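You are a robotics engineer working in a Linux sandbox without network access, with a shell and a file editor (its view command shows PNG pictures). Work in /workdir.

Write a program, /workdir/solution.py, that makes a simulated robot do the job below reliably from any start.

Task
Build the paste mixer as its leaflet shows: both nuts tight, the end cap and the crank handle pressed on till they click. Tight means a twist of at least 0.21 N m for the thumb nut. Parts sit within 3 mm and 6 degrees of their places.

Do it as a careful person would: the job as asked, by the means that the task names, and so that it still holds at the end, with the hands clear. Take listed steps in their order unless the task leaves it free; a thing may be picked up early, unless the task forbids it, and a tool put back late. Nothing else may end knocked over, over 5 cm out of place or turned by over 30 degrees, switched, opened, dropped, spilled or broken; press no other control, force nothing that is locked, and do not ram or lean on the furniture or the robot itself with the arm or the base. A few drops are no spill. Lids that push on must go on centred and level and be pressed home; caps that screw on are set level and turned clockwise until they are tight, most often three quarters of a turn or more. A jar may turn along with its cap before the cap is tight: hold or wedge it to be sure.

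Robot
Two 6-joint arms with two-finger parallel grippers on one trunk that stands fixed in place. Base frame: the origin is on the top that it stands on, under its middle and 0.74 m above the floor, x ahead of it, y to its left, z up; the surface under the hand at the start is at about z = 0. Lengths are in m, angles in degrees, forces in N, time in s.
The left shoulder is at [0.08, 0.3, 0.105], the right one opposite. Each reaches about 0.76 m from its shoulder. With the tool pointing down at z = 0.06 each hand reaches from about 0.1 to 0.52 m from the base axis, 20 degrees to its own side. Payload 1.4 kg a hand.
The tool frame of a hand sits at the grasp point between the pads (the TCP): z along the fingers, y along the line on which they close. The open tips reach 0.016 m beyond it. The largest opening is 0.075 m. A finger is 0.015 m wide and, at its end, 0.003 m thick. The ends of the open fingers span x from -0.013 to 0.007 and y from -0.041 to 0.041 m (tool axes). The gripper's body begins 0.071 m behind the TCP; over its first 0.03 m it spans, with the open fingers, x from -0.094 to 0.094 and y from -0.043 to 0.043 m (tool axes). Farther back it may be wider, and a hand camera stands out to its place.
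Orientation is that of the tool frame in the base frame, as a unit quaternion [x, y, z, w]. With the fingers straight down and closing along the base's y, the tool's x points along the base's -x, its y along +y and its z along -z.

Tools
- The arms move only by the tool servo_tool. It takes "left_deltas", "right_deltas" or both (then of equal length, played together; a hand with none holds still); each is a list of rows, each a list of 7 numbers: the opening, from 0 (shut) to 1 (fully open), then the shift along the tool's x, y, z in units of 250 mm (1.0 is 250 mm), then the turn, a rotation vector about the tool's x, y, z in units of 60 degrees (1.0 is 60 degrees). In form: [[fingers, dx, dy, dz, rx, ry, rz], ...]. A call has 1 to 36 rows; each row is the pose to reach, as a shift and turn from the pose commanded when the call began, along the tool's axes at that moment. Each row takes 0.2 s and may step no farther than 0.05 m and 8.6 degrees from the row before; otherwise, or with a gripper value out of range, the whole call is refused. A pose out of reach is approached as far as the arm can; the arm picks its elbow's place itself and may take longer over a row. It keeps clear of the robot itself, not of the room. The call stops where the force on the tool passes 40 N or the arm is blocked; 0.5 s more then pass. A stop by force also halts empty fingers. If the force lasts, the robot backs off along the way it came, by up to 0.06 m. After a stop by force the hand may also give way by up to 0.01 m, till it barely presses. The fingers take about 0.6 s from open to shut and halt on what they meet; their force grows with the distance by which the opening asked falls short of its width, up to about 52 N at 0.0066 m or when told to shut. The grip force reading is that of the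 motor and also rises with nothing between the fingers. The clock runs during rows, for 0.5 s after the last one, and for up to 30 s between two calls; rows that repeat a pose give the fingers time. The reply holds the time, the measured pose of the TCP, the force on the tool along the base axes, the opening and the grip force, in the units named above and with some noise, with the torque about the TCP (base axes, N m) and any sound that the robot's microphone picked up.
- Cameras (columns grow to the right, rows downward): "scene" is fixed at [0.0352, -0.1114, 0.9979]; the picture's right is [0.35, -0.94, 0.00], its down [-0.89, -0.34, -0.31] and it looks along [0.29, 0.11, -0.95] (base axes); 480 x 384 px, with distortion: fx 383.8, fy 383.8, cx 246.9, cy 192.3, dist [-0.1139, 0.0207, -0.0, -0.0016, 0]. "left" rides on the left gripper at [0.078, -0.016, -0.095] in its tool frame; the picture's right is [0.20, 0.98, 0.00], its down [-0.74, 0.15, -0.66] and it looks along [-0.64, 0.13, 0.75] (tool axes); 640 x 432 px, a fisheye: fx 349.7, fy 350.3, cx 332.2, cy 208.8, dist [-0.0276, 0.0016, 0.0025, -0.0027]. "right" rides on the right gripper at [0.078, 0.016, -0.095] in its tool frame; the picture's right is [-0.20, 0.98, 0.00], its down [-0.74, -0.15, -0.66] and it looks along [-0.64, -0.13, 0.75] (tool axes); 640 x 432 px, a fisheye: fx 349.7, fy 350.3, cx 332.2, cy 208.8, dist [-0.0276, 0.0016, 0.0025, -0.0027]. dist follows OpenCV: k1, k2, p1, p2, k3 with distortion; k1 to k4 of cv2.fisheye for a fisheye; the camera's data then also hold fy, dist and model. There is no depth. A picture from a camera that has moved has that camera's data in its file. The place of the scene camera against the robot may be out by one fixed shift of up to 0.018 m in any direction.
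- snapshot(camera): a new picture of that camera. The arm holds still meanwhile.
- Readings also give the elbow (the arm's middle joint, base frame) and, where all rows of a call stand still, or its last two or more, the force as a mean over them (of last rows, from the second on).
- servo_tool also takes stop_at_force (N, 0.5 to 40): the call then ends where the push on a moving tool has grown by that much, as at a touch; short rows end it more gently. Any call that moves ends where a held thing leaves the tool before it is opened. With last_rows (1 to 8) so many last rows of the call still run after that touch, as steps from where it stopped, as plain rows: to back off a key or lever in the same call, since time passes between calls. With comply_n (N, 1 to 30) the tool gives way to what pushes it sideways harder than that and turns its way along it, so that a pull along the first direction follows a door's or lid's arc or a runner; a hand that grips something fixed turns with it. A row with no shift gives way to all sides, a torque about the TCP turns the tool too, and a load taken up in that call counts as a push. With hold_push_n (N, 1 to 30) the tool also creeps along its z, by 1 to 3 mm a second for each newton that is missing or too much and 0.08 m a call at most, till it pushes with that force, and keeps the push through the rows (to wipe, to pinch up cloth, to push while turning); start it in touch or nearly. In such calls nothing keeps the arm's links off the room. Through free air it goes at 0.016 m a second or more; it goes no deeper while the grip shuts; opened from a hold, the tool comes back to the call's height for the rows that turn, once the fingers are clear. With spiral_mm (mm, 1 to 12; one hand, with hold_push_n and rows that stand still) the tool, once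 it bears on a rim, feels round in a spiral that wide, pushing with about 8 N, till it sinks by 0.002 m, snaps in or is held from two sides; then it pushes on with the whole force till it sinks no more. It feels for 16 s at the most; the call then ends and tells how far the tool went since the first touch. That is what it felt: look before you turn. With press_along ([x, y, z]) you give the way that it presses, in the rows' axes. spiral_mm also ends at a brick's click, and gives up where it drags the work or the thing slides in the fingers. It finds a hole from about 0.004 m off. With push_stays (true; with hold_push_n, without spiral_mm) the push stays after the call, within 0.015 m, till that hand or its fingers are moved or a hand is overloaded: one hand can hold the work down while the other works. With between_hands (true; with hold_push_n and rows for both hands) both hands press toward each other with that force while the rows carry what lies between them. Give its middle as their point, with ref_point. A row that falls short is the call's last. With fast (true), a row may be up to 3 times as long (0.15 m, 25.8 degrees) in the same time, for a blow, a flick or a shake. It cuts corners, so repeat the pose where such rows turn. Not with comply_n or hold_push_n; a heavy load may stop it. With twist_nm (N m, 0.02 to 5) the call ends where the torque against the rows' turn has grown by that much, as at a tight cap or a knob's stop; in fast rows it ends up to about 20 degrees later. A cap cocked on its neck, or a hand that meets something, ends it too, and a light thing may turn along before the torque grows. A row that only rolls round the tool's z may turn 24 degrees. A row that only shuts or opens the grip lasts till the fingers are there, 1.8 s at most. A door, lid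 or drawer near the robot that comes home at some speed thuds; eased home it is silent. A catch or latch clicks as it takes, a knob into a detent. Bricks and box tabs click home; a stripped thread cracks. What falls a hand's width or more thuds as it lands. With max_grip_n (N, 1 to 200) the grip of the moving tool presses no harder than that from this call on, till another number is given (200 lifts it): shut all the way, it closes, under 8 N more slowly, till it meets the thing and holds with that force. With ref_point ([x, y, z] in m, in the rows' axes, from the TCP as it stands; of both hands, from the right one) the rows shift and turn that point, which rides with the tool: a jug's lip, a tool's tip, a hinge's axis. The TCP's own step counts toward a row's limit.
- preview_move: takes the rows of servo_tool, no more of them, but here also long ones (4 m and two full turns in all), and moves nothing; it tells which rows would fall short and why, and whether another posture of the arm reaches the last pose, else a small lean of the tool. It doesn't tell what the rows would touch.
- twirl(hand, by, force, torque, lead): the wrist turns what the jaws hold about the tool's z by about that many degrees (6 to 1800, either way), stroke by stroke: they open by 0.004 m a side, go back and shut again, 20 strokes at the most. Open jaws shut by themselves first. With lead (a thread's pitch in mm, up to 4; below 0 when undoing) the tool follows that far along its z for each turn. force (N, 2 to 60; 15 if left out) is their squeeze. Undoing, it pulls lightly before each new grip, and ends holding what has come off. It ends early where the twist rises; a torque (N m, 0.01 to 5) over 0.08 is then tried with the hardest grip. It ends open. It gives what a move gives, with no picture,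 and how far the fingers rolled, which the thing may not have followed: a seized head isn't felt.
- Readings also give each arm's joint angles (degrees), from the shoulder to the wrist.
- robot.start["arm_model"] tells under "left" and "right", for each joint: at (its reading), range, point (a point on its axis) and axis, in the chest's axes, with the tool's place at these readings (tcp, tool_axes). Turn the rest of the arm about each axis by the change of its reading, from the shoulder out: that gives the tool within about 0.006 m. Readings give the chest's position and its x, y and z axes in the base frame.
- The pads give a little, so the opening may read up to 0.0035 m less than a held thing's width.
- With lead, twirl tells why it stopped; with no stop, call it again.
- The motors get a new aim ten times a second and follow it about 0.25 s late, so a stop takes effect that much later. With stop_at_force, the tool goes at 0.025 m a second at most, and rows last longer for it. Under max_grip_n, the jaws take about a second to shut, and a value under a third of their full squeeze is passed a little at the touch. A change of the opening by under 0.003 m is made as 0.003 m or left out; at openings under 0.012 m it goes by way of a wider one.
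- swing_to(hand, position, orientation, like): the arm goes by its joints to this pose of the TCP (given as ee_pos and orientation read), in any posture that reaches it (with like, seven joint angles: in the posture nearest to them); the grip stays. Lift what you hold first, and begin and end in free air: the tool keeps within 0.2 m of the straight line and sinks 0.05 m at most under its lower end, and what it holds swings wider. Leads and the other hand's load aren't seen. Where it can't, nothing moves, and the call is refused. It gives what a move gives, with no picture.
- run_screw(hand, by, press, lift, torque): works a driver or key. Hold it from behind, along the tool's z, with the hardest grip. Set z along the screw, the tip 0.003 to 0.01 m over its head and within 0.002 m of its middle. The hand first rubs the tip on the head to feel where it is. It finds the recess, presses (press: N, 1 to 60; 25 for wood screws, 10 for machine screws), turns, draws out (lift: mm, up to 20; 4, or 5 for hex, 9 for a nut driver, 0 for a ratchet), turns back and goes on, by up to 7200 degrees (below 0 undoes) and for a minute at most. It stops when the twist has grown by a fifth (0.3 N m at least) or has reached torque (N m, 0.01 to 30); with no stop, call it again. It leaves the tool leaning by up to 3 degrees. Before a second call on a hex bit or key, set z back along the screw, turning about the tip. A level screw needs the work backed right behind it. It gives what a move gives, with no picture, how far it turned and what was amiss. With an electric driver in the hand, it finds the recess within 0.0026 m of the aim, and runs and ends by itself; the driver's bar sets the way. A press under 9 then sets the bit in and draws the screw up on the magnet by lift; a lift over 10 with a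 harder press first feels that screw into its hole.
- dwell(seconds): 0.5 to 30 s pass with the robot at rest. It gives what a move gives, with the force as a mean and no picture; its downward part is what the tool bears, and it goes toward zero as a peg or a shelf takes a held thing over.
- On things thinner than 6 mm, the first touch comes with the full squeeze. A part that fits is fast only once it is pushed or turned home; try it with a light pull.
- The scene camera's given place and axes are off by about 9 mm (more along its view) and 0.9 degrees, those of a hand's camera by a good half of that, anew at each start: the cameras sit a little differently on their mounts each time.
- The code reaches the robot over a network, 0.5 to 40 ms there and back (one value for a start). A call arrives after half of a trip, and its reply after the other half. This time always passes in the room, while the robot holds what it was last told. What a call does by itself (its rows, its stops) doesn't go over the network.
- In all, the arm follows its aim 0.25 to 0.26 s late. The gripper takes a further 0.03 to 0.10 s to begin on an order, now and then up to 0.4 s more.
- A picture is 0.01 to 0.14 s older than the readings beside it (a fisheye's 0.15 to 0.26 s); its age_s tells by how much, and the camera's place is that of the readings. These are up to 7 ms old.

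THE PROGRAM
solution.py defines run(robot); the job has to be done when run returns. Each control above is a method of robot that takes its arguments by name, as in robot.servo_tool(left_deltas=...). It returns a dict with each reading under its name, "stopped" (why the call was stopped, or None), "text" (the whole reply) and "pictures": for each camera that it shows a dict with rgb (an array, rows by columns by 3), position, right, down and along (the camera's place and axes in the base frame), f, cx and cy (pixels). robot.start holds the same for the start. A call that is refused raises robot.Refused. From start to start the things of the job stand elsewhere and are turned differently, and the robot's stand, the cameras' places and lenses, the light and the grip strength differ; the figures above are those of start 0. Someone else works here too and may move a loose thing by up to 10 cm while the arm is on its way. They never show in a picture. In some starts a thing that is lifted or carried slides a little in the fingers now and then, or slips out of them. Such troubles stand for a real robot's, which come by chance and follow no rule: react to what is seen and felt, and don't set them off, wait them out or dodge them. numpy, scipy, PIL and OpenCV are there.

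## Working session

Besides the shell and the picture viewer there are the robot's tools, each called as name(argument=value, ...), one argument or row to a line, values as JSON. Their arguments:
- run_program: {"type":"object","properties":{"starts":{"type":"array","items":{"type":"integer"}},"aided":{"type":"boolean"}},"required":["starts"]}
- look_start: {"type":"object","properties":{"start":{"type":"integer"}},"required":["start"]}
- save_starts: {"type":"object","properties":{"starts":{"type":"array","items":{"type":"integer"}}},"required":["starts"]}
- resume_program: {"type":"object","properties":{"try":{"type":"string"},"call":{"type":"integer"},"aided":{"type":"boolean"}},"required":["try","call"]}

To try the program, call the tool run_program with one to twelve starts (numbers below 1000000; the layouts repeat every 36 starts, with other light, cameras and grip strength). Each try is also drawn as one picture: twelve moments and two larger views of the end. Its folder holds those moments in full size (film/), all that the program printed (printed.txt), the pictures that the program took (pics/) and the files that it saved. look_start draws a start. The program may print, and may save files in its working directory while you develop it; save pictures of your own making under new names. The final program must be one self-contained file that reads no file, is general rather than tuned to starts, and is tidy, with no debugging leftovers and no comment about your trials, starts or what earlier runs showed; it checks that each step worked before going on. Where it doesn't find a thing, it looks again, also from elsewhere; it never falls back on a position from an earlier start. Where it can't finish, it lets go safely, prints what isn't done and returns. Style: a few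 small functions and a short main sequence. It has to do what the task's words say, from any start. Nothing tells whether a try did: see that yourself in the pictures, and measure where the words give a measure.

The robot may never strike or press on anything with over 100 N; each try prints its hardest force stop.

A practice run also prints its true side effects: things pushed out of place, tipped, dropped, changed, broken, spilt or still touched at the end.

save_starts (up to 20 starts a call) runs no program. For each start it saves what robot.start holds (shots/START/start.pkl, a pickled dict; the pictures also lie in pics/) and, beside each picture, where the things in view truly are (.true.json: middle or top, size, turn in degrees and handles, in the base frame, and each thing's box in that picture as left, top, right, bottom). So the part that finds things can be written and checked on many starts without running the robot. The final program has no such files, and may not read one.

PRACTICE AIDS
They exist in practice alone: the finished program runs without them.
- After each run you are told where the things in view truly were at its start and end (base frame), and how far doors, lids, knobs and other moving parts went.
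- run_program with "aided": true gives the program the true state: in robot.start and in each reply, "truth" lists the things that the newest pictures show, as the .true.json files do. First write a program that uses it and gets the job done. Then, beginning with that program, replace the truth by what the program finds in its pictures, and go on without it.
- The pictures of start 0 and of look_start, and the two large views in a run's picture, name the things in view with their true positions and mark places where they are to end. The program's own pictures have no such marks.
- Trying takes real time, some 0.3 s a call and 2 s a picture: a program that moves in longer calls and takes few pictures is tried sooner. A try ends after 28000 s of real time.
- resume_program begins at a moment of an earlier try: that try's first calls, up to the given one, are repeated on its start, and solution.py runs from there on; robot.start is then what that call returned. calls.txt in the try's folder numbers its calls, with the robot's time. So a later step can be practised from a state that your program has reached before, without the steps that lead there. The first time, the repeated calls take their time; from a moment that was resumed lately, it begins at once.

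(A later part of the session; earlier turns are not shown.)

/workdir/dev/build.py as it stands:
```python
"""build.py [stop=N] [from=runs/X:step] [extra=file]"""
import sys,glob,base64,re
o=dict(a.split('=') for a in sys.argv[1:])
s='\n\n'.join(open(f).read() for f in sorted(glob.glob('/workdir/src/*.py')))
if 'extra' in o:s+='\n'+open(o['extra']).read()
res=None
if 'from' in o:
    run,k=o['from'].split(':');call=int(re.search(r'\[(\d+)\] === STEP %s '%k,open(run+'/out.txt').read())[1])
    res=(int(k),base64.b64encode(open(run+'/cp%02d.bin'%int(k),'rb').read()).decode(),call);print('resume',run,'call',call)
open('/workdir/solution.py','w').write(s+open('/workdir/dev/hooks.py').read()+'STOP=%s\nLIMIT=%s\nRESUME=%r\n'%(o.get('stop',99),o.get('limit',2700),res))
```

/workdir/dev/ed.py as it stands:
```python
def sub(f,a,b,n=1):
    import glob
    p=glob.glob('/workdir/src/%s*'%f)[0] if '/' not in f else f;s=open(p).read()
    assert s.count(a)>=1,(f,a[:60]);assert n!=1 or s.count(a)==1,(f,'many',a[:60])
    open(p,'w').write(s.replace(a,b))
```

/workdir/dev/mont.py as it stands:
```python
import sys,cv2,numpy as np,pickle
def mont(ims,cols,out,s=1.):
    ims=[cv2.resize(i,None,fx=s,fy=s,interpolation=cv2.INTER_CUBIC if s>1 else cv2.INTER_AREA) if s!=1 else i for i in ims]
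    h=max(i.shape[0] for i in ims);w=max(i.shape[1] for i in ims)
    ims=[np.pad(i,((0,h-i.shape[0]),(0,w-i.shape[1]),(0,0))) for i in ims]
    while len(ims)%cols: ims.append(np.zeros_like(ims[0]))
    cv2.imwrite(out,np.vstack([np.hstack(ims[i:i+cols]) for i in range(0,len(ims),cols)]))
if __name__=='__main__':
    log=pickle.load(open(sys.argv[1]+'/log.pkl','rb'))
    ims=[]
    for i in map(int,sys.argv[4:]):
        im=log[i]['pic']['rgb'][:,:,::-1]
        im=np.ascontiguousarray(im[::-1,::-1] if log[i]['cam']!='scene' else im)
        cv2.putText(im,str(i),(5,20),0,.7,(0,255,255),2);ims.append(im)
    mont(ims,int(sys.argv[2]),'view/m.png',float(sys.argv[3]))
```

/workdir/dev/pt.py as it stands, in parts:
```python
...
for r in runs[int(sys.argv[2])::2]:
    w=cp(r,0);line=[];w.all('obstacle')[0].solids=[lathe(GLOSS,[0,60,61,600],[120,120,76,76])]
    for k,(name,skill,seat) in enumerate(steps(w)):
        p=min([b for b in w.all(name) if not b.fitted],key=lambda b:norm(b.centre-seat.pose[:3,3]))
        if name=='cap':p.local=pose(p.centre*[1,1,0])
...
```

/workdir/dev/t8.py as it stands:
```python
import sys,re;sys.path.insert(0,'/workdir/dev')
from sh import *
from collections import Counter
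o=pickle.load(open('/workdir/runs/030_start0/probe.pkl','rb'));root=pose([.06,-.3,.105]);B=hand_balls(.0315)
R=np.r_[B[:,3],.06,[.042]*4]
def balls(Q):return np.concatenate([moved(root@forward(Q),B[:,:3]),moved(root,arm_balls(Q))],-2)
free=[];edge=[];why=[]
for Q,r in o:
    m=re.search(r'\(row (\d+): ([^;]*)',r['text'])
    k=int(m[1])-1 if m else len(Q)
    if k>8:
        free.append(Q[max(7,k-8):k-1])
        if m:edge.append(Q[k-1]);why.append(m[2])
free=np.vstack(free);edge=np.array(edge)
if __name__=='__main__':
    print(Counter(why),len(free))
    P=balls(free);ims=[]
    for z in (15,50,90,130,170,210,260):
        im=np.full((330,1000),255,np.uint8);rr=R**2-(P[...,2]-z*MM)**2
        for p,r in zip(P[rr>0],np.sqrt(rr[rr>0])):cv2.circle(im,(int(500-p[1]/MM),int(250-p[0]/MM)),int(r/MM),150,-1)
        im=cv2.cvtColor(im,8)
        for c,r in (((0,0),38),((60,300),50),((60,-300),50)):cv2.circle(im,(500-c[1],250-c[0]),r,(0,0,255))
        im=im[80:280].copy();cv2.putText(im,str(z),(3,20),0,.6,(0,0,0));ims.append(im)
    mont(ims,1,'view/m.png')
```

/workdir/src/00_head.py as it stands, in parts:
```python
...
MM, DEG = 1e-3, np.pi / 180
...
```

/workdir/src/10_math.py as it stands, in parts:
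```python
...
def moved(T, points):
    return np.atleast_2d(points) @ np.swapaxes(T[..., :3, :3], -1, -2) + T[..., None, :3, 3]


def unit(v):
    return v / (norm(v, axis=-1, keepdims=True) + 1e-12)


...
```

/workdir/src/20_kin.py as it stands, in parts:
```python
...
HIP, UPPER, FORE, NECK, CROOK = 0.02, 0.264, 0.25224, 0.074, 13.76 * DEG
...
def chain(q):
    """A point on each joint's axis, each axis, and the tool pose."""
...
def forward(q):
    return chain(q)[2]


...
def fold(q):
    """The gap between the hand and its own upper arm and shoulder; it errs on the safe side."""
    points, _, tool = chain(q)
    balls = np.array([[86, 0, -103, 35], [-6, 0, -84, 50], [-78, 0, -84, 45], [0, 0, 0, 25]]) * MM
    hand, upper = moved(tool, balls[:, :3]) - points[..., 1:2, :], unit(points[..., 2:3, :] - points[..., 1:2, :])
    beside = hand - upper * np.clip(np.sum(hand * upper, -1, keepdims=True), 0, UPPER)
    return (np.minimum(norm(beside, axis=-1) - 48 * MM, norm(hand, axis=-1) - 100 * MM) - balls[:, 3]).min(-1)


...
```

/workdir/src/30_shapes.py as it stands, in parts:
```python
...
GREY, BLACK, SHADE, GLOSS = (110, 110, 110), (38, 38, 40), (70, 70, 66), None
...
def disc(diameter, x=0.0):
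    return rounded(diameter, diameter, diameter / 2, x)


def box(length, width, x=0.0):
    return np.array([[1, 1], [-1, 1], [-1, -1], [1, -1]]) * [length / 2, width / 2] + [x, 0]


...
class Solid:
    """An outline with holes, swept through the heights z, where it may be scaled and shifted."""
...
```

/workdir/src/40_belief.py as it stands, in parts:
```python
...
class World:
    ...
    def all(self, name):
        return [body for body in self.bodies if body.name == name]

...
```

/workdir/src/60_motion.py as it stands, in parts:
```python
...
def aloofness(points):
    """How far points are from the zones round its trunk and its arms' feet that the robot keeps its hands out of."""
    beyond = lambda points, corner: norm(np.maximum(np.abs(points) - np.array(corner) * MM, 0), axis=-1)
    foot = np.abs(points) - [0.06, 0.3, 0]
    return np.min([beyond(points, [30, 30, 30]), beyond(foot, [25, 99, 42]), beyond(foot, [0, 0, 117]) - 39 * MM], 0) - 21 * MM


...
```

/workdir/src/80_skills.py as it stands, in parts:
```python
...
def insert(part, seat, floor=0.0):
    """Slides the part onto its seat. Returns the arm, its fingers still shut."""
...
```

```bash
cd /workdir && cat > dev/t9.py <<'E'
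import sys;sys.path.insert(0,'/workdir/dev')
from t8 import *
def parts(q):
    points, _, tool = chain(q)
    balls = np.array([[86, 0, -103, 35], [-6, 0, -84, 50], [-78, 0, -84, 45], [0, 0, 0, 25]]) * MM
    hand, upper = moved(tool, balls[:, :3]) - points[..., 1:2, :], unit(points[..., 2:3, :] - points[..., 1:2, :])
    beside = hand - upper * np.clip(np.sum(hand * upper, -1, keepdims=True), 0, UPPER)
    al=(aloofness(moved(root@forward(q),B[:,:3]))-B[:,3]).min(-1)
    return (norm(beside, axis=-1)-balls[:,3]).min(-1)/MM,(norm(hand, axis=-1)-balls[:,3]).min(-1)/MM,al/MM
print(Counter(why))
u,s,a=parts(edge)
for k in np.argsort(-a)[:45]:print(why[k][:50],'%.0f %.0f %.0f'%(u[k],s[k],a[k]),np.round(edge[k]/DEG))
u,s,a=parts(free)
for U,S in((48,100),(33,100),(33,85),(33,70),(33,0),(20,70)):print(U,S,np.mean((np.minimum(u-U,s-S)<0)&(a>0)))
E
python3 dev/t9.py
```

```text
Counter({"the arm would meet the robot's body": 846, 'the arm would meet the other arm': 49})
the arm would meet the robot's body 185 202 140 [106.  -8. 106.  81.  29. -91.]
the arm would meet the robot's body 214 243 131 [95.  4. 92. 50. 18. 25.]
the arm would meet the robot's body 231 256 128 [91.  5. 93. 49. 26. 33.]
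the arm would meet the robot's body 185 234 128 [100.  -0.  88.  81.  18.  56.]
the arm would meet the robot's body 165 218 128 [98.  1. 87. 71. 13. 31.]
the arm would meet the robot's body 198 262 126 [93. 14. 78. 63. 13. 27.]
the arm would meet the robot's body 99 168 125 [97. -6. 95. 79.  0.  1.]
the arm would meet the robot's body 228 267 121 [91. 10. 86. 54. 22. 33.]
the arm would meet the robot's body 132 200 121 [95.  3. 86. 73. -1. -5.]
the arm would meet the robot's body 157 203 121 [97. -1. 91. 69. 11. 26.]
the arm would meet the robot's body 187 228 121 [101.  -0.  90.  75.  20.  51.]
the arm would meet the robot's body 236 280 120 [91. 13. 83. 60. 27. 46.]
the arm would meet the robot's body 136 162 118 [ 98. -12. 103.  61.   8.  14.]
the arm would meet the robot's body 191 288 118 [94. 20. 66. 68. 13. 25.]
the arm would meet the robot's body 187 198 117 [109. -11. 102.  80.  38.  76.]
the arm would meet the robot's body 127 163 114 [ 96.  -8. 100.  65.  -1.  -1.]
the arm would meet the robot's body 132 164 114 [ 94.  -9. 101.  63.  -4.  -7.]
the arm would meet the robot's body 159 175 113 [102. -12. 104.  64.  21.  39.]
the arm would meet the robot's body 140 157 113 [ 92. -14. 107.  56.  -8. -13.]
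the arm would meet the robot's body 199 221 113 [104.  -3.  96.  67.  27.  52.]
the arm would meet the robot's body 202 210 113 [107.  -7. 104.  58.  35.  50.]
the arm would meet the robot's body 189 193 112 [ 95.  -9. 111.  33.   1.   1.]
the arm would meet the robot's body 240 253 112 [ 93.   2. 100.  34.  23.  22.]
the arm would meet the robot's body 172 172 110 [113. -19. 117.  53.  52.  53.]
the arm would meet the robot's body 201 208 109 [106.  -5. 103.  78.  56.  84.]
the arm would meet the robot's body 213 219 107 [107.  -5. 104.  62.  43.  63.]
the arm would meet the robot's body 238 276 107 [94.  9. 89. 73. 46. 77.]
the arm would meet the robot's body 135 185 107 [ 94.  -0.  93.  70.  -5. -14.]
the arm would meet the robot's body 169 175 107 [102. -14. 109.  58.  29.  45.]
the arm would meet the robot's body 155 157 106 [ 95. -17. 116.  37.   2.   2.]
the arm would meet the robot's body 152 153 106 [ 86. -21. 120.  38. -21. -21.]
the arm would meet the robot's body 194 194 106 [109. -14. 114.  48.  49.  51.]
the arm would meet the robot's body 113 155 105 [ 99. -10. 103.  74.   6.  23.]
the arm would meet the robot's body 226 235 104 [ 92.  -1. 104.  38.  26.  29.]
the arm would meet the robot's body 208 239 104 [95. 10. 92. 48.  8. 14.]
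the arm would meet the robot's body 143 144 102 [102. -23. 119.  42.  18.  19.]
the arm would meet the robot's body 153 169 101 [106. -14. 106.  66.  22.  42.]
the arm would meet the robot's body 210 223 101 [ 92.  -0. 101.  56.  28.  47.]
the arm would meet the robot's body 130 141 100 [ 96. -22. 112.  52.  -2.  -3.]
the arm would meet the robot's body 194 241 100 [93. 10. 86. 65. 14. 36.]
the arm would meet the robot's body 172 200 100 [ 93.  -0.  97.  55.  -8. -14.]
the arm would meet the robot's body 146 172 100 [ 98.  -8. 103.  67.  13.  33.]
the arm would meet the robot's body 176 182 99 [ 89. -10. 110.  44. -18. -23.]
the arm would meet the robot's body 184 186 99 [ 82. -12. 112.  52. -35. -47.]
the arm would meet the robot's body 140 140 97 [ 83. -29. 130.  27. -25. -18.]
48 100 0.18543681560227
33 100 0.18543681560227
33 85 0.1475501558628407
33 70 0.09383742306770042
33 0 0.004316201742466629
20 70 0.09263847813923747
```

```bash
cd /workdir && cat >> dev/t9.py <<'E'
u,s,a=parts(edge)
m=(edge[:,0]<65*DEG)&np.array(['body' in w for w in why])
for k in [k for k in np.argsort(-a) if m[k]][:16]:print('%.0f %.0f %.0f'%(u[k],s[k],a[k]),np.round(edge[k]/DEG))
print(m.sum(),(a[m]>0).sum(),(a[m]>3).sum())
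E
python3 dev/t9.py | tail -17
```

```text
234 238 18 [ 64.  11. 120.  44. -58. -83.]
211 211 17 [ 65.   4. 125.  45. -28. 102.]
187 187 15 [ 62.  -1. 131.  44. -29. 101.]
88 88 10 [ 63. -29. 153.  42. -42. -70.]
66 66 9 [ 21. -42. 163.  37. -56. -65.]
70 70 9 [ 48. -34. 153.  50. -26. 115.]
46 46 8 [ 53. -43. 145.  38. -21. -24.]
44 44 7 [ 55. -46. 146.  36. -19. -19.]
45 45 3 [ 42. -48. 145.  56. -42. -53.]
45 45 3 [ 25. -48. 143.  53. -40. -46.]
44 44 2 [ 61. -47. 142.  44. -24. -25.]
29 29 -1 [ 65. -37. 143.  40.  -0.  -0.]
44 44 -3 [-49. -41. 146.  56. -21. -44.]
15 61 -4 [-61. -57. 131.  75.  -5.  -8.]
41 41 -5 [ 52. -39. 143.  51. -18. -34.]
41 41 -5 [ 13. -48. 140.  60. -35. -47.]
174 11 8
```

```bash
cd /workdir && python3 - <<'E'
import sys;sys.path.insert(0,'dev')
from ed import sub
sub('20','- 48 * MM, norm(hand, axis=-1) - 100 * MM','- 38 * MM, norm(hand, axis=-1) - 80 * MM')
sub('dev/pt.py',"[120,120,76,76])]\n","""[120,120,76,76])]
    for o in w.all('obstacle')[2:4]:o.solids=[Solid(GLOSS, [0, 20], box(76, 204)), Solid(GLOSS, [20, 150], disc(80))]
""")
E
(timeout 550 python3 dev/pt.py 4 0 beater handle crank cap small_gear > /tmp/p0.txt 2>&1 &) ; timeout 550 python3 dev/pt.py 0 1; cat /tmp/p0.txt
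```

```text
024_start13 2 2 1 6s 2 11s 2 0 1 1 1 1 7s 1 2 6s 8s 6s
024_start15 2 2 0 3 2 11s 8 0 1 1 1 1 2 2 1 8s 2 6
024_start17 2 2 0 5 2 12s 5 0 1 1 1 1 6s 1 1 2 2 3
024_start19 2 3 0 3 2 9s 8s 0 1 3 1 2 2 2 1 8s 2 4
024_start21 2 2 0 3 2 9s 8s 0 1 2 1 1 2 1 1 3 2 4
024_start23 2 2 0 7s 2 7 3 0 1 1 1 1 2 1 1 8s 2 3
```

```bash
cd /workdir && sleep 200; cat /tmp/p0.txt; ps aux | grep pt.py | head -3; cat dev/sh.py dev/hooks.py dev/sum.py
```

```text
18 handle [0.15 0.3  0.01] 22 cost 22 stand [-0.32  0.2 ]
beater 24 inf 0 >18 0
handle 24 inf 0 >18 1
crank 24 inf 0 >18 0
cap 24 inf 0 >18 0
small gear 24 inf 0 >18 0
agent    13623  0.0  0.0   4320  2652 ?        S    11:20   0:00 grep pt.py
"""sh.py RUN cols size  call[:name[:name..]] ...   (name '-' = whole picture; suffix ! = no fit)"""
import sys,pickle,glob,time,os;sys.path.insert(0,'/workdir/dev')
os.environ['OMP_NUM_THREADS']='1'
from mont import mont
for f in sorted(glob.glob('/workdir/src/*.py'))+['/workdir/dev/hooks.py']:exec(compile(open(f).read(),f,'exec'))
np.set_printoptions(precision=2,suppress=True,linewidth=200,legacy='1.25')
note=print
def rundir(r): return r if r!='.' and os.path.isdir(r) else sorted(glob.glob('/workdir/runs/%s*'%r))[-1] if r!='.' else sorted(glob.glob('/workdir/runs/*'))[-1]
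_S={}
def shots(run):
    run=rundir(run)
    if run not in _S:
        s=pickle.load(open(run+'/shots.pkl','rb'))
        fs=sorted((f for f in glob.glob(run+'/pics/*.png') if 'scene' not in f),key=lambda f:int(os.path.basename(f).split('_')[0]))[-len(s):]
        _S[run]={x[0]:(*x,f) for x,f in zip(s,fs)}
    return _S[run]
def state(run,call,world=None):
    c,side,meta,blob,f=shots(run)[call];assert side in f,(side,f)
    w=loads(blob);arm=next(a for a in w.arms if a.side==side)
    if world is not None:
        b=next(a for a in world.arms if a.side==side);b.reading,b.width=arm.reading,arm.width;b.assume(b.reading,b.width);w,arm=world,b
    return w,View(arm,dict(meta,rgb=cv2.imread(f)[:,:,::-1]))
def draw(view,body,size=300,fit=True,extra=None):
    o=Outline(view,body)
    if o.length<25:return np.zeros((size,size,3),np.uint8)
    sh=o.fit((body.doubt(view.arm.camera)+(0 if extra is None else np.diag(extra**2)))*(1 if fit else 1e-6))
    px,_=o.placed(o.twist);c=(px.min(0)+px.max(0))/2;h=int(np.ptp(px,axis=0).max()*.6)+12;s=size/2/h
    im=cv2.getRectSubPix(np.uint8(255*np.clip(o.view.rgb/200,0,1)**.7),(2*h,2*h),tuple(map(float,c)))[:,:,::-1];im=cv2.resize(im,(size,size),interpolation=cv2.INTER_CUBIC)
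    for u,g in zip(px,o.good):cv2.circle(im,tuple((((u-c)*s+size/2-.5)*16).astype(int)),14,(0,255,0) if g else (255,0,255),-1,cv2.LINE_AA,4)
    im=np.ascontiguousarray(im[::-1,::-1]);cv2.putText(im,'%s %.2f'%(body.name,sh),(3,14),0,.5,(0,255,255),1);return im
def nearest(w,v,name):
    return min((b for b in w.bodies if b.name.startswith(name.replace('_',' '))),key=lambda b:norm(b.centre-v.arm.hand.pose[:3,3])+(not b.known))
def whole(v,size):
    im=np.uint8(255*np.clip(v.rgb/200,0,1)**.7)[::-1,::-1,::-1];return np.ascontiguousarray(cv2.resize(im,(size*640//432,size),interpolation=cv2.INTER_AREA if size<432 else cv2.INTER_CUBIC))
def cp(run,k): return loads(open(rundir(run)+'/cp%02d.bin'%k,'rb').read())
def survey_views(run,w):
    import re
    end=int(re.search(r'\[(\d+)\] === STEP 0',open(rundir(run)+'/out.txt').read())[1])
    return [state(run,c,w)[1] for c in list(shots(run))[6:] if c<=end]
def plan_image(views,h=0):
    p=top_view(views,h);rgb=np.exp((p+tone(GREY))@inv(OPPONENT).T)-12
    return np.ascontiguousarray(np.uint8(255*np.clip(rgb/200,0,1)**.7)[:,:,::-1])
def topx(p): return np.int32((np.atleast_2d(p)[:,1::-1]-[MAP_Y[0],MAP_X[0]])/CELL)
if __name__=='__main__':
    ims=[];size=int(sys.argv[3])
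    for a in sys.argv[4:]:
        c,*names=a.split(':');w,v=state(sys.argv[1],int(c))
        for n in names or ['-']:
            im=whole(v,size) if n=='-' else draw(v,nearest(w,v,n.strip('!')),size,n[-1]!='!')
            cv2.putText(im,c,(3,size-6),0,.5,(0,255,255),1);ims.append(im)
    mont(ims,int(sys.argv[2]),'/workdir/view/m.png')
def overlay(w,v,names=None):
    im=whole(v,432)
    for b in w.bodies:
        if b.known and (b.fitted or b is v.arm.load if names is None else b.name in names):
            o=Outline(v,b)
            if o.length:
                for u in o.placed(np.zeros(6))[0]:cv2.circle(im,(int(639.5-u[0]),int(431.5-u[1])),0 if b.name!='base' else 1,(0,255,0),-1)
    return im


# ---- dev hooks
import pickle, time, base64, zlib, io, traceback
np.set_printoptions(precision=1, suppress=True, linewidth=200, legacy='1.25')
class D: f=None; calls=0; t=0; shots=[]; world=None; truth={}; t0=time.time(); robot=None
def show(T): return to_twist(T)*np.r_[[1e3]*3,[1/DEG]*3]
def note(*a):
    if D.f is None: D.f=open('out.txt','w')
    print('[%d]'%D.calls,' '.join(' '.join(str(x) for x in a).split()),file=D.f,flush=True)
class Spy:
    def __init__(s,r): s.r=r; s.start=r.start; s.Refused=r.Refused
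    def __getattr__(s,name):
        def call(**kw):
            o=getattr(s.r,name)(**kw); D.calls+=1; D.t=o.get('t',D.t)
            ex=[(k,v) for k,v in o.items() if 'reach' in k or 'sound' in k or 'heard' in k or 'micro' in k]
            if 'click' in o.get('text','') or 'thud' in o.get('text','') or 'crack' in o.get('text',''): ex=ex or o['text'][-200:]
            if o.get('stopped') or ex: note('  !!',name,str(o.get('stopped'))[:110],ex or '')
            if time.time()-D.t0>LIMIT: note('LIMIT'); raise KeyboardInterrupt
            if o.get('truth'): D.truth=o['truth']
            return o
        return call
class Pk(pickle.Pickler):
    def persistent_id(s,o):
        if isinstance(o,Spy): return 'robot'
        if isinstance(o,type) and globals().get(o.__name__) is o and o.__name__!='Rotation': return 'class '+o.__name__
        if isinstance(o,View): return 'none'
        if isinstance(o,list):
            for k,v in SHAPES.items():
                if o is v: return 'shape '+k
class Upk(pickle.Unpickler):
    def persistent_load(s,p):
        return D.robot if p=='robot' else None if p=='none' else SHAPES[p[6:]] if p[:5]=='shape' else globals()[p[6:]]
_sinit=Solid.__init__
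Solid.__getstate__=lambda s:s.args
_SC={}
def _sset(s,st):
    key=pickle.dumps(st)
    if key not in _SC: _sinit(s,*st[0],**st[1]); _SC[key]=vars(s)
    vars(s).update(_SC[key])
Solid.__setstate__=_sset
def dumps(w): b=io.BytesIO(); Pk(b).dump(w); return zlib.compress(b.getvalue(),1)
def loads(b):
    w=Upk(io.BytesIO(zlib.decompress(b))).load()
    for a in w.arms: vars(a).setdefault('blocked',[])
    for a in w.bodies: vars(a).setdefault('trusted',False)
    return w
def checkpoint(world,k,name):
    note('=== STEP',k,name,'t %.0f real %.0f cpu %.0f'%(D.t,time.time()-D.t0,time.process_time()))
    open('cp%02d.bin'%k,'wb').write(dumps(world))
    if k>=STOP: raise KeyboardInterrupt
def resume(world):
    if not RESUME: return -1
    w=loads(base64.b64decode(RESUME[1])); vars(world).update(vars(w)); world.world=world
    for f in world.frames:
        f.world=world
        if f.parent is w: f.parent=world
    for a in world.arms:
        a.adrift=getattr(a,'adrift',False)
        if a.side+'_ee_pos' in D.robot.start: a.read(D.robot.start)
    D.calls=RESUME[2]
    return RESUME[0]
_vi=View.__init__
def _vinit(s,arm,picture):
    _vi(s,arm,picture); s.call=D.calls
    if D.robot: D.shots.append((D.calls,arm.side,{k:v for k,v in picture.items() if k!='rgb'},dumps(arm.world)))
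View.__init__=_vinit
_run=run
def run(robot):
    D.robot=Spy(robot); D.t0=time.time()
    try: _run(D.robot)
    except KeyboardInterrupt: pass
    except Exception: note(traceback.format_exc()); raise
    finally:
        note('END t %.0f real %.0f cpu %.0f'%(D.t,time.time()-D.t0,time.process_time())); pickle.dump(D.shots,open('shots.pkl','wb')); pickle.dump(D.plays,open('plays.pkl','wb'))
NAMES={'mixer base':'base','mixer bowl':'bowl','gear deck':'deck','gear cover':'cover','crank arm':'crank','thumb nut':'nut','crank handle':'handle','end cap':'cap'}
def err(part):
    """belief minus truth, in the mixer base's axes"""
    if not D.truth: return ''
    base=part.world.all('base')[0]
    for t in D.truth:
        if t['name'] in('mixer base','base'): D.base=pose([*t['centre'][:2],0],turn(2,(t['yaw']%180-180)*DEG))
    c=[t for t in D.truth if NAMES.get(t['name'],t['name'])==part.name]
    if not c or not hasattr(D,'base'): return '| -'
    me=moved(inv(base.pose),part.centre)[0];d=lambda t:me-moved(inv(D.base),np.array(t['centre']))[0]
    t=min(c,key=lambda t:norm(d(t)));R=(inv(base.pose)@part.pose)[:3,:3]
    s='| err %s tilt %.0f/%d'%(d(t)/MM,np.arccos(min(R[2,2],1))/DEG,t['tilt'])
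    if part.name not in ROUND or part.name=='beater': s+=' dyaw %.0f'%(wrapped(heading(R[:,0])-t['yaw']*DEG+heading(D.base[:3,0]),np.pi/2)/DEG)
    return s
D.plays=[]
_play=Arm.play
def _p(s,path,**o):
    r=_play(s,path,**o);D.plays.append((D.calls,s.side,inverse(s.aim),s.reading,np.r_[s.reply[s.side+'_force'],s.reply[s.side+'_moment']],r,s.reply['text']));return r
Arm.play=_p
"""sum.py RUNPREFIX : one-line-per-trouble summary"""
import sys,glob,re
for d in sorted(glob.glob('/workdir/runs/%s_start*'%sys.argv[1]),key=lambda d:int(d.split('start')[1])):
    try:L=open(d+'/out.txt').read().splitlines()
    except Exception: print(d,'no out');continue
    print('##',d.split('/')[-1],L[-1][:80]);step='';rubs={};stops=[];ev={}
    for l in L:
        if '=== STEP' in l: step=' '.join(l.split(' t ')[0].split()[3:])
        if ' rub ' in l: k=step.split()[0];rubs[k]=rubs.get(k,0)+1
        if ' plan ' in l and ' stop ' in l: stops.append(step)
        if 'Traceback' in l: print('  ',step,'|',l[-330:])
        elif 'SETBACK' in l or '!!' in l or 'LIMIT' in l:
            m=re.match(r'\[(\d+)\] (.*)',l)
            t=re.sub(r'[-\d.,\[\]]+ ?','',m[2].replace('servo_tool ','').replace('SETBACK ',''))[:60]
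            ev.setdefault((step,t),[]).append(m[1])
    for (s,t),c in ev.items():print('  ',s,'|',t,'@'+','.join(c[:6]))
    print('   last',step,'| rubs',' '.join('%s:%d'%x for x in rubs.items()),'| relays',' '.join(s.split()[0] for s in stops))
```

```bash
cd /workdir && for r in 023 024 026 027 028 029; do for d in runs/${r}_start*; do awk -v d=$d '/=== STEP/{st=$4" "$5" "$6} /not in the fingers|sits badly|has not stayed/{print d, "|", st, "|", $0; n=3; next} n>0&&/locate|SETBACK/{print "       ", substr($0,1,110); n--; if($0~/locate/&&$0!~/ 0\.[0-5]/)n=0}' $d/out.txt; done; done 2>/dev/null | cut -c1-150; cat runs/029_start55/printed.txt | tail -15; ls runs/029_start55 | head -50
```

```text
runs/023_start0 | 16 cap t | [906] SETBACK the cap is not in the fingers
        [916] locate cap [1.0]
runs/023_start1 | 6 beater t | [522] SETBACK the beater is not in the fingers
        [533] locate beater [0.41, 0.91]
runs/023_start1 | 8 small gear | [831] SETBACK the small gear is not in the fingers
        [842] locate small gear [0.0, 0.0, 0.0, 0.0, 0.0]
        [935] locate small gear [0.73, 0.73, 0.76, 0.0, 0.0, 0.0, 0.0, 0.0]
        [1229] SETBACK the small gear does not go down
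runs/023_start7 | 13 nut t | [1641] SETBACK the nut is not in the fingers
        [1653] locate nut [0.92]
runs/024_start12 | 4 bush t | [322] SETBACK the bush is not in the fingers
        [332] locate bush [0.99]
runs/024_start12 | 4 bush t | [354] SETBACK the bush is not in the fingers
        [364] locate bush [1.05]
runs/024_start12 | 4 bush t | [386] SETBACK the bush is not in the fingers
        [396] locate bush [1.1]
runs/024_start12 | 4 bush t | [417] SETBACK the bush is not in the fingers
        [428] locate bush [1.02]
runs/024_start16 | 16 cap t | [992] SETBACK the cap sits badly in the fingers
        [992] SETBACK there is nowhere to put the cap
        [992] SETBACK there is nowhere to put the cap
        [992] SETBACK there is nowhere to put the cap
runs/024_start23 | 15 crank t | [1032] SETBACK the crank is not in the fingers
        [1036] locate crank [0.67, 0.92]
runs/026_start0 | 15 crank t | [931] SETBACK the crank sits badly in the fingers
        [957] locate crank 0.92 (array([224. , 444.2, -0. ]), False)
runs/026_start10 | 6 beater t | [501] SETBACK the beater sits badly in the fingers
        [640] locate small gear 1.13 (array([ 385.8, -442.6, -0. ]), False)
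runs/026_start11 | 9 small gear | [601] SETBACK the small gear sits badly in the fingers
        [1169] SETBACK the crank does not go down
        [1361] SETBACK the crank does not go down
runs/026_start2 | 4 bush t | [571] SETBACK the bush sits badly in the fingers
        [674] SETBACK the bush does not go down
        [674] SETBACK there is nowhere to put the bush
        [674] SETBACK there is nowhere to put the bush
runs/029_start52 | 5 beater t | [445] SETBACK the beater is not in the fingers
        [456] locate beater 0.86 (array([ 259. , -170.3, 7.5]), True)
Setback: something is in the arm's way
Setback: something is in the arm's way
Setback: out of reach
Setback: stopped in row 10 (left hand): the held thing left the tool; the commanded pose is now the measured one
Setback: the crank is nowhere to be seen
Setback: the crank is nowhere to be seen
Setback: the crank is nowhere to be seen
Setback: the crank is nowhere to be seen
Setback: the crank is nowhere to be seen
Setback: the crank is nowhere to be seen
Setback: the crank is nowhere to be seen
Not done: the crank and all that follows it.
calls.txt
cp00.bin
cp01.bin
cp02.bin
cp03.bin
cp04.bin
cp05.bin
cp06.bin
cp07.bin
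cp08.bin
cp09.bin
cp10.bin
cp11.bin
cp12.bin
cp13.bin
cp14.bin
cp15.bin
film
film.png
out.txt
pics
plays.pkl
printed.txt
shots.pkl
solution.py
```

```bash
cd /workdir && for r in 023 024 026 027 028 029; do for d in runs/${r}_start*; do awk -v d=$d '/=== STEP/{st=$4" "$5" "$6} /!!.*left the tool/{print d, "|", st, "|", substr($0,1,50); n=4; next} n>0&&/locate|SETBACK|FITTED/{print "       ", substr($0,1,110); n--; if($0~/locate/&&$0!~/ 0\.[0-5]/)n=0}' $d/out.txt; done; done 2>/dev/null | cut -c1-150; ls -d runs/02[34679]_* | wc -l
```

```text
runs/023_start1 | 3 deck t | [238] !! servo_tool stopped in row 6 (left hand): 
        [238] SETBACK stopped in row 6 (left hand): the held thing left the tool; the commanded pose is now the measur
        [249] locate deck [0.99, 0.99]
runs/023_start1 | 6 beater t | [523] !! servo_tool stopped in row 1 (right hand):
        [533] locate beater [0.41, 0.91]
runs/023_start1 | 13 nut t | [1470] !! servo_tool stopped in row 7 (left hand):
runs/023_start1 | 13 nut t | [1472] !! servo_tool stopped in row 6 (left hand):
        [1485] FITTED nut 0.81 [ 0.1 0.4 0.8 -0.3 -0.7 0.1] | err [-314.7 154.5 113.8] tilt 1/0
        [1521] FITTED nut 0.98 [-0.4 -0. 7.9 -0.8 -1. -0.1] | err [1.1 0.5 0.9] tilt 1/0
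runs/023_start1 | 14 nut t | [1568] !! servo_tool stopped in row 6 (right hand)
        [1575] FITTED nut 0.82 [-0.2 0.2 0.7 0.1 -1.5 -0.4] | err [0.9 0.5 0.8] tilt 1/0
runs/023_start7 | 13 nut t | [1641] !! servo_tool stopped in row 4 (right hand)
        [1641] SETBACK the nut is not in the fingers
        [1653] locate nut [0.92]
runs/024_start15 | 14 nut t | [894] !! servo_tool stopped in row 7 (left hand): 
runs/024_start15 | 14 nut t | [896] !! servo_tool stopped in row 6 (left hand): 
        [910] FITTED nut 0.80 [ 0. -0.7 0.1 -0.5 -0.5 -0.3] | err [208.9 0.3 0.1] tilt 1/0
        [910] SETBACK no grip reaches the crank
        [910] SETBACK no grip reaches the crank
        [910] SETBACK no grip reaches the crank
runs/024_start22 | 14 nut t | [1140] !! servo_tool stopped in row 7 (right hand)
runs/024_start22 | 14 nut t | [1142] !! servo_tool stopped in row 5 (right hand)
        [1158] FITTED nut 0.87 [ 0.3 -0.2 0.2 0.1 -0.4 -0.5] | err [0.5 0.6 0.3] tilt 0/0
        [1226] FITTED crank 0.88 [ 1.7 0.1 -1.5 1.3 2.3 -2.8] | err [ 2.2 0.9 -0.1] tilt 3/3 dyaw -1
        [1241] locate cap [0.51, 0.55, 0.65, 0.64, 0.4, 0.5, 0.55, 0.58, 0.68, 0.7, 0.47, 0.58, 0.96]
        [1241] SETBACK the cap was not where it had been seen
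runs/026_start1 | 14 nut t | [887] !! servo_tool stopped in row 8 (right hand):
runs/026_start1 | 14 nut t | [889] !! servo_tool stopped in row 5 (right hand):
        [911] FITTED nut 0.86 [ 0.1 -0.2 0.3 0.2 -0.9 0.1] | err [0.8 1. 0.4] tilt 1/0
        [957] FITTED crank 0.80 [ 1.9 0.4 -0.2 -1.6 5. -0.5] | err [0.3 0.6 0.6] tilt 5/5 dyaw -1
        [996] FITTED cap 0.99 [ 0.4 0.6 2.8 -0.8 -0.3 -0.1] | -
        [1014] FITTED cap 0.99 [-2.8 -0.3 1.7 0.4 -0.6 -0.2] | -
runs/026_start10 | 6 beater t | [507] !! servo_tool stopped in row 1 (right hand):
        [558] FITTED beater 0.73 [ 0.9 -3. -0.7 -1.2 0. -0.1] | err [ 0.3 1.4 -0.7] tilt 1/0 dyaw 1
        [591] FITTED drive gear 0.90 [ 0.1 0.4 -0.7 0.3 -0. -0. ] | err [-0.2 0. -0.5] tilt 0/0 dyaw 1
        [626] FITTED small gear 1.05 [ 0.6 -0.5 -0. -0.1 -0.1 -0.1] | err [-0.1 0.4 0.1] tilt 0/0 dyaw 0
        [640] locate small gear 1.13 (array([ 385.8, -442.6, -0. ]), False)
runs/029_start49 | 14 nut t | [948] !! servo_tool stopped in row 8 (left hand): 
        [965] FITTED nut 0.87 [-0.3 -0.1 0.1 -0.7 -0.4 0.2] | err [208.4 -0.1 0.2] tilt 1/0
        [1002] FITTED crank 0.67 [ 1.7 -0.8 -0.5 -0.7 -0.2 0.7] | err [-0.8 0.7 2.1] tilt 0/5 dyaw -0
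        [1003] SETBACK out of reach
        [1004] SETBACK out of reach
runs/029_start51 | 13 nut t | [867] !! servo_tool stopped in row 8 (left hand): 
runs/029_start51 | 13 nut t | [869] !! servo_tool stopped in row 5 (left hand): 
        [879] FITTED nut 0.80 [ 0.1 -0. 0.2 -0.4 -0.3 0.2] | err [ 0.3 -0.1 0.2] tilt 1/0
        [918] FITTED nut 1.00 [-0.9 -1. 7.6 -0. -0.5 -0. ] | err [ 1.9 -0.6 0.6] tilt 0/0
        [982] FITTED nut 0.82 [-0.3 -0.6 0.2 -0.6 -0.5 -0. ] | err [ 1.1 -0.7 0.3] tilt 1/0
        [1057] FITTED crank 0.83 [ 2.6 0.1 -0.4 -0.5 2.8 0.1] | err [1.3 0.2 1.1] tilt 3/5 dyaw -1
runs/029_start52 | 5 beater t | [443] !! servo_tool stopped in row 3 (left hand): 
        [445] SETBACK the beater is not in the fingers
        [456] locate beater 0.86 (array([ 259. , -170.3, 7.5]), True)
runs/029_start55 | 15 crank t | [982] !! servo_tool stopped in row 10 (left hand):
        [982] SETBACK stopped in row 10 (left hand): the held thing left the tool; the commanded pose is now the measu
        [992] locate crank 0.0 (array([260. , 32.6, 94. ]), False)
        [1003] locate crank 0.54 (array([594.1, -76.1, 0. ]), False)
        [1096] locate crank 0.0 (array([594.1, -76.1, 0. ]), False)
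56
```

View /workdir/runs/029_start55/film.png

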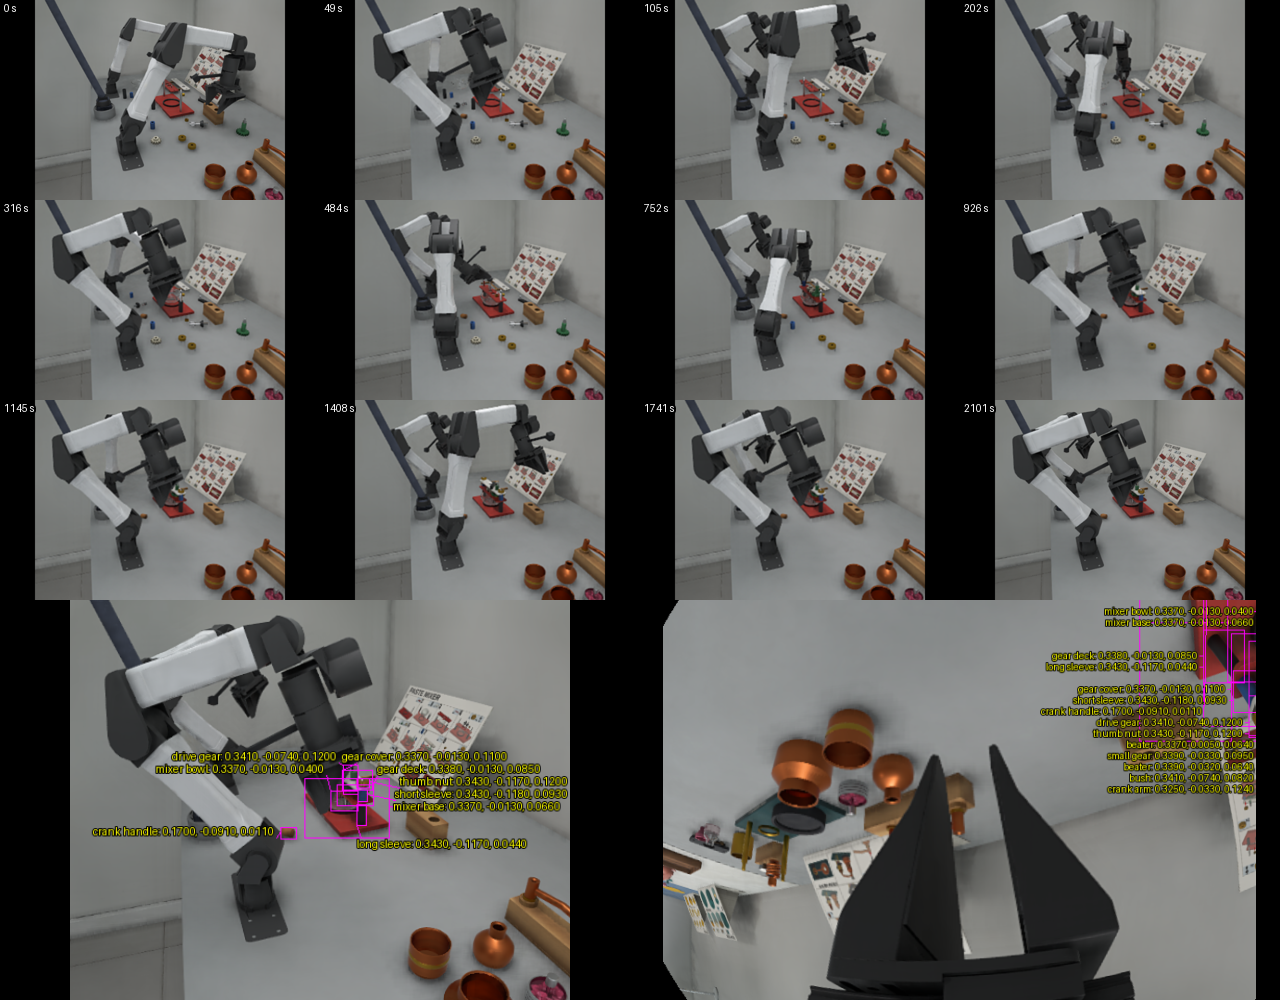

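```bash
cd /workdir && python3 dev/build.py limit=4800 && cp -r src bak/src_031 && python3 -c "import solution"
```

```text
(no output)
```

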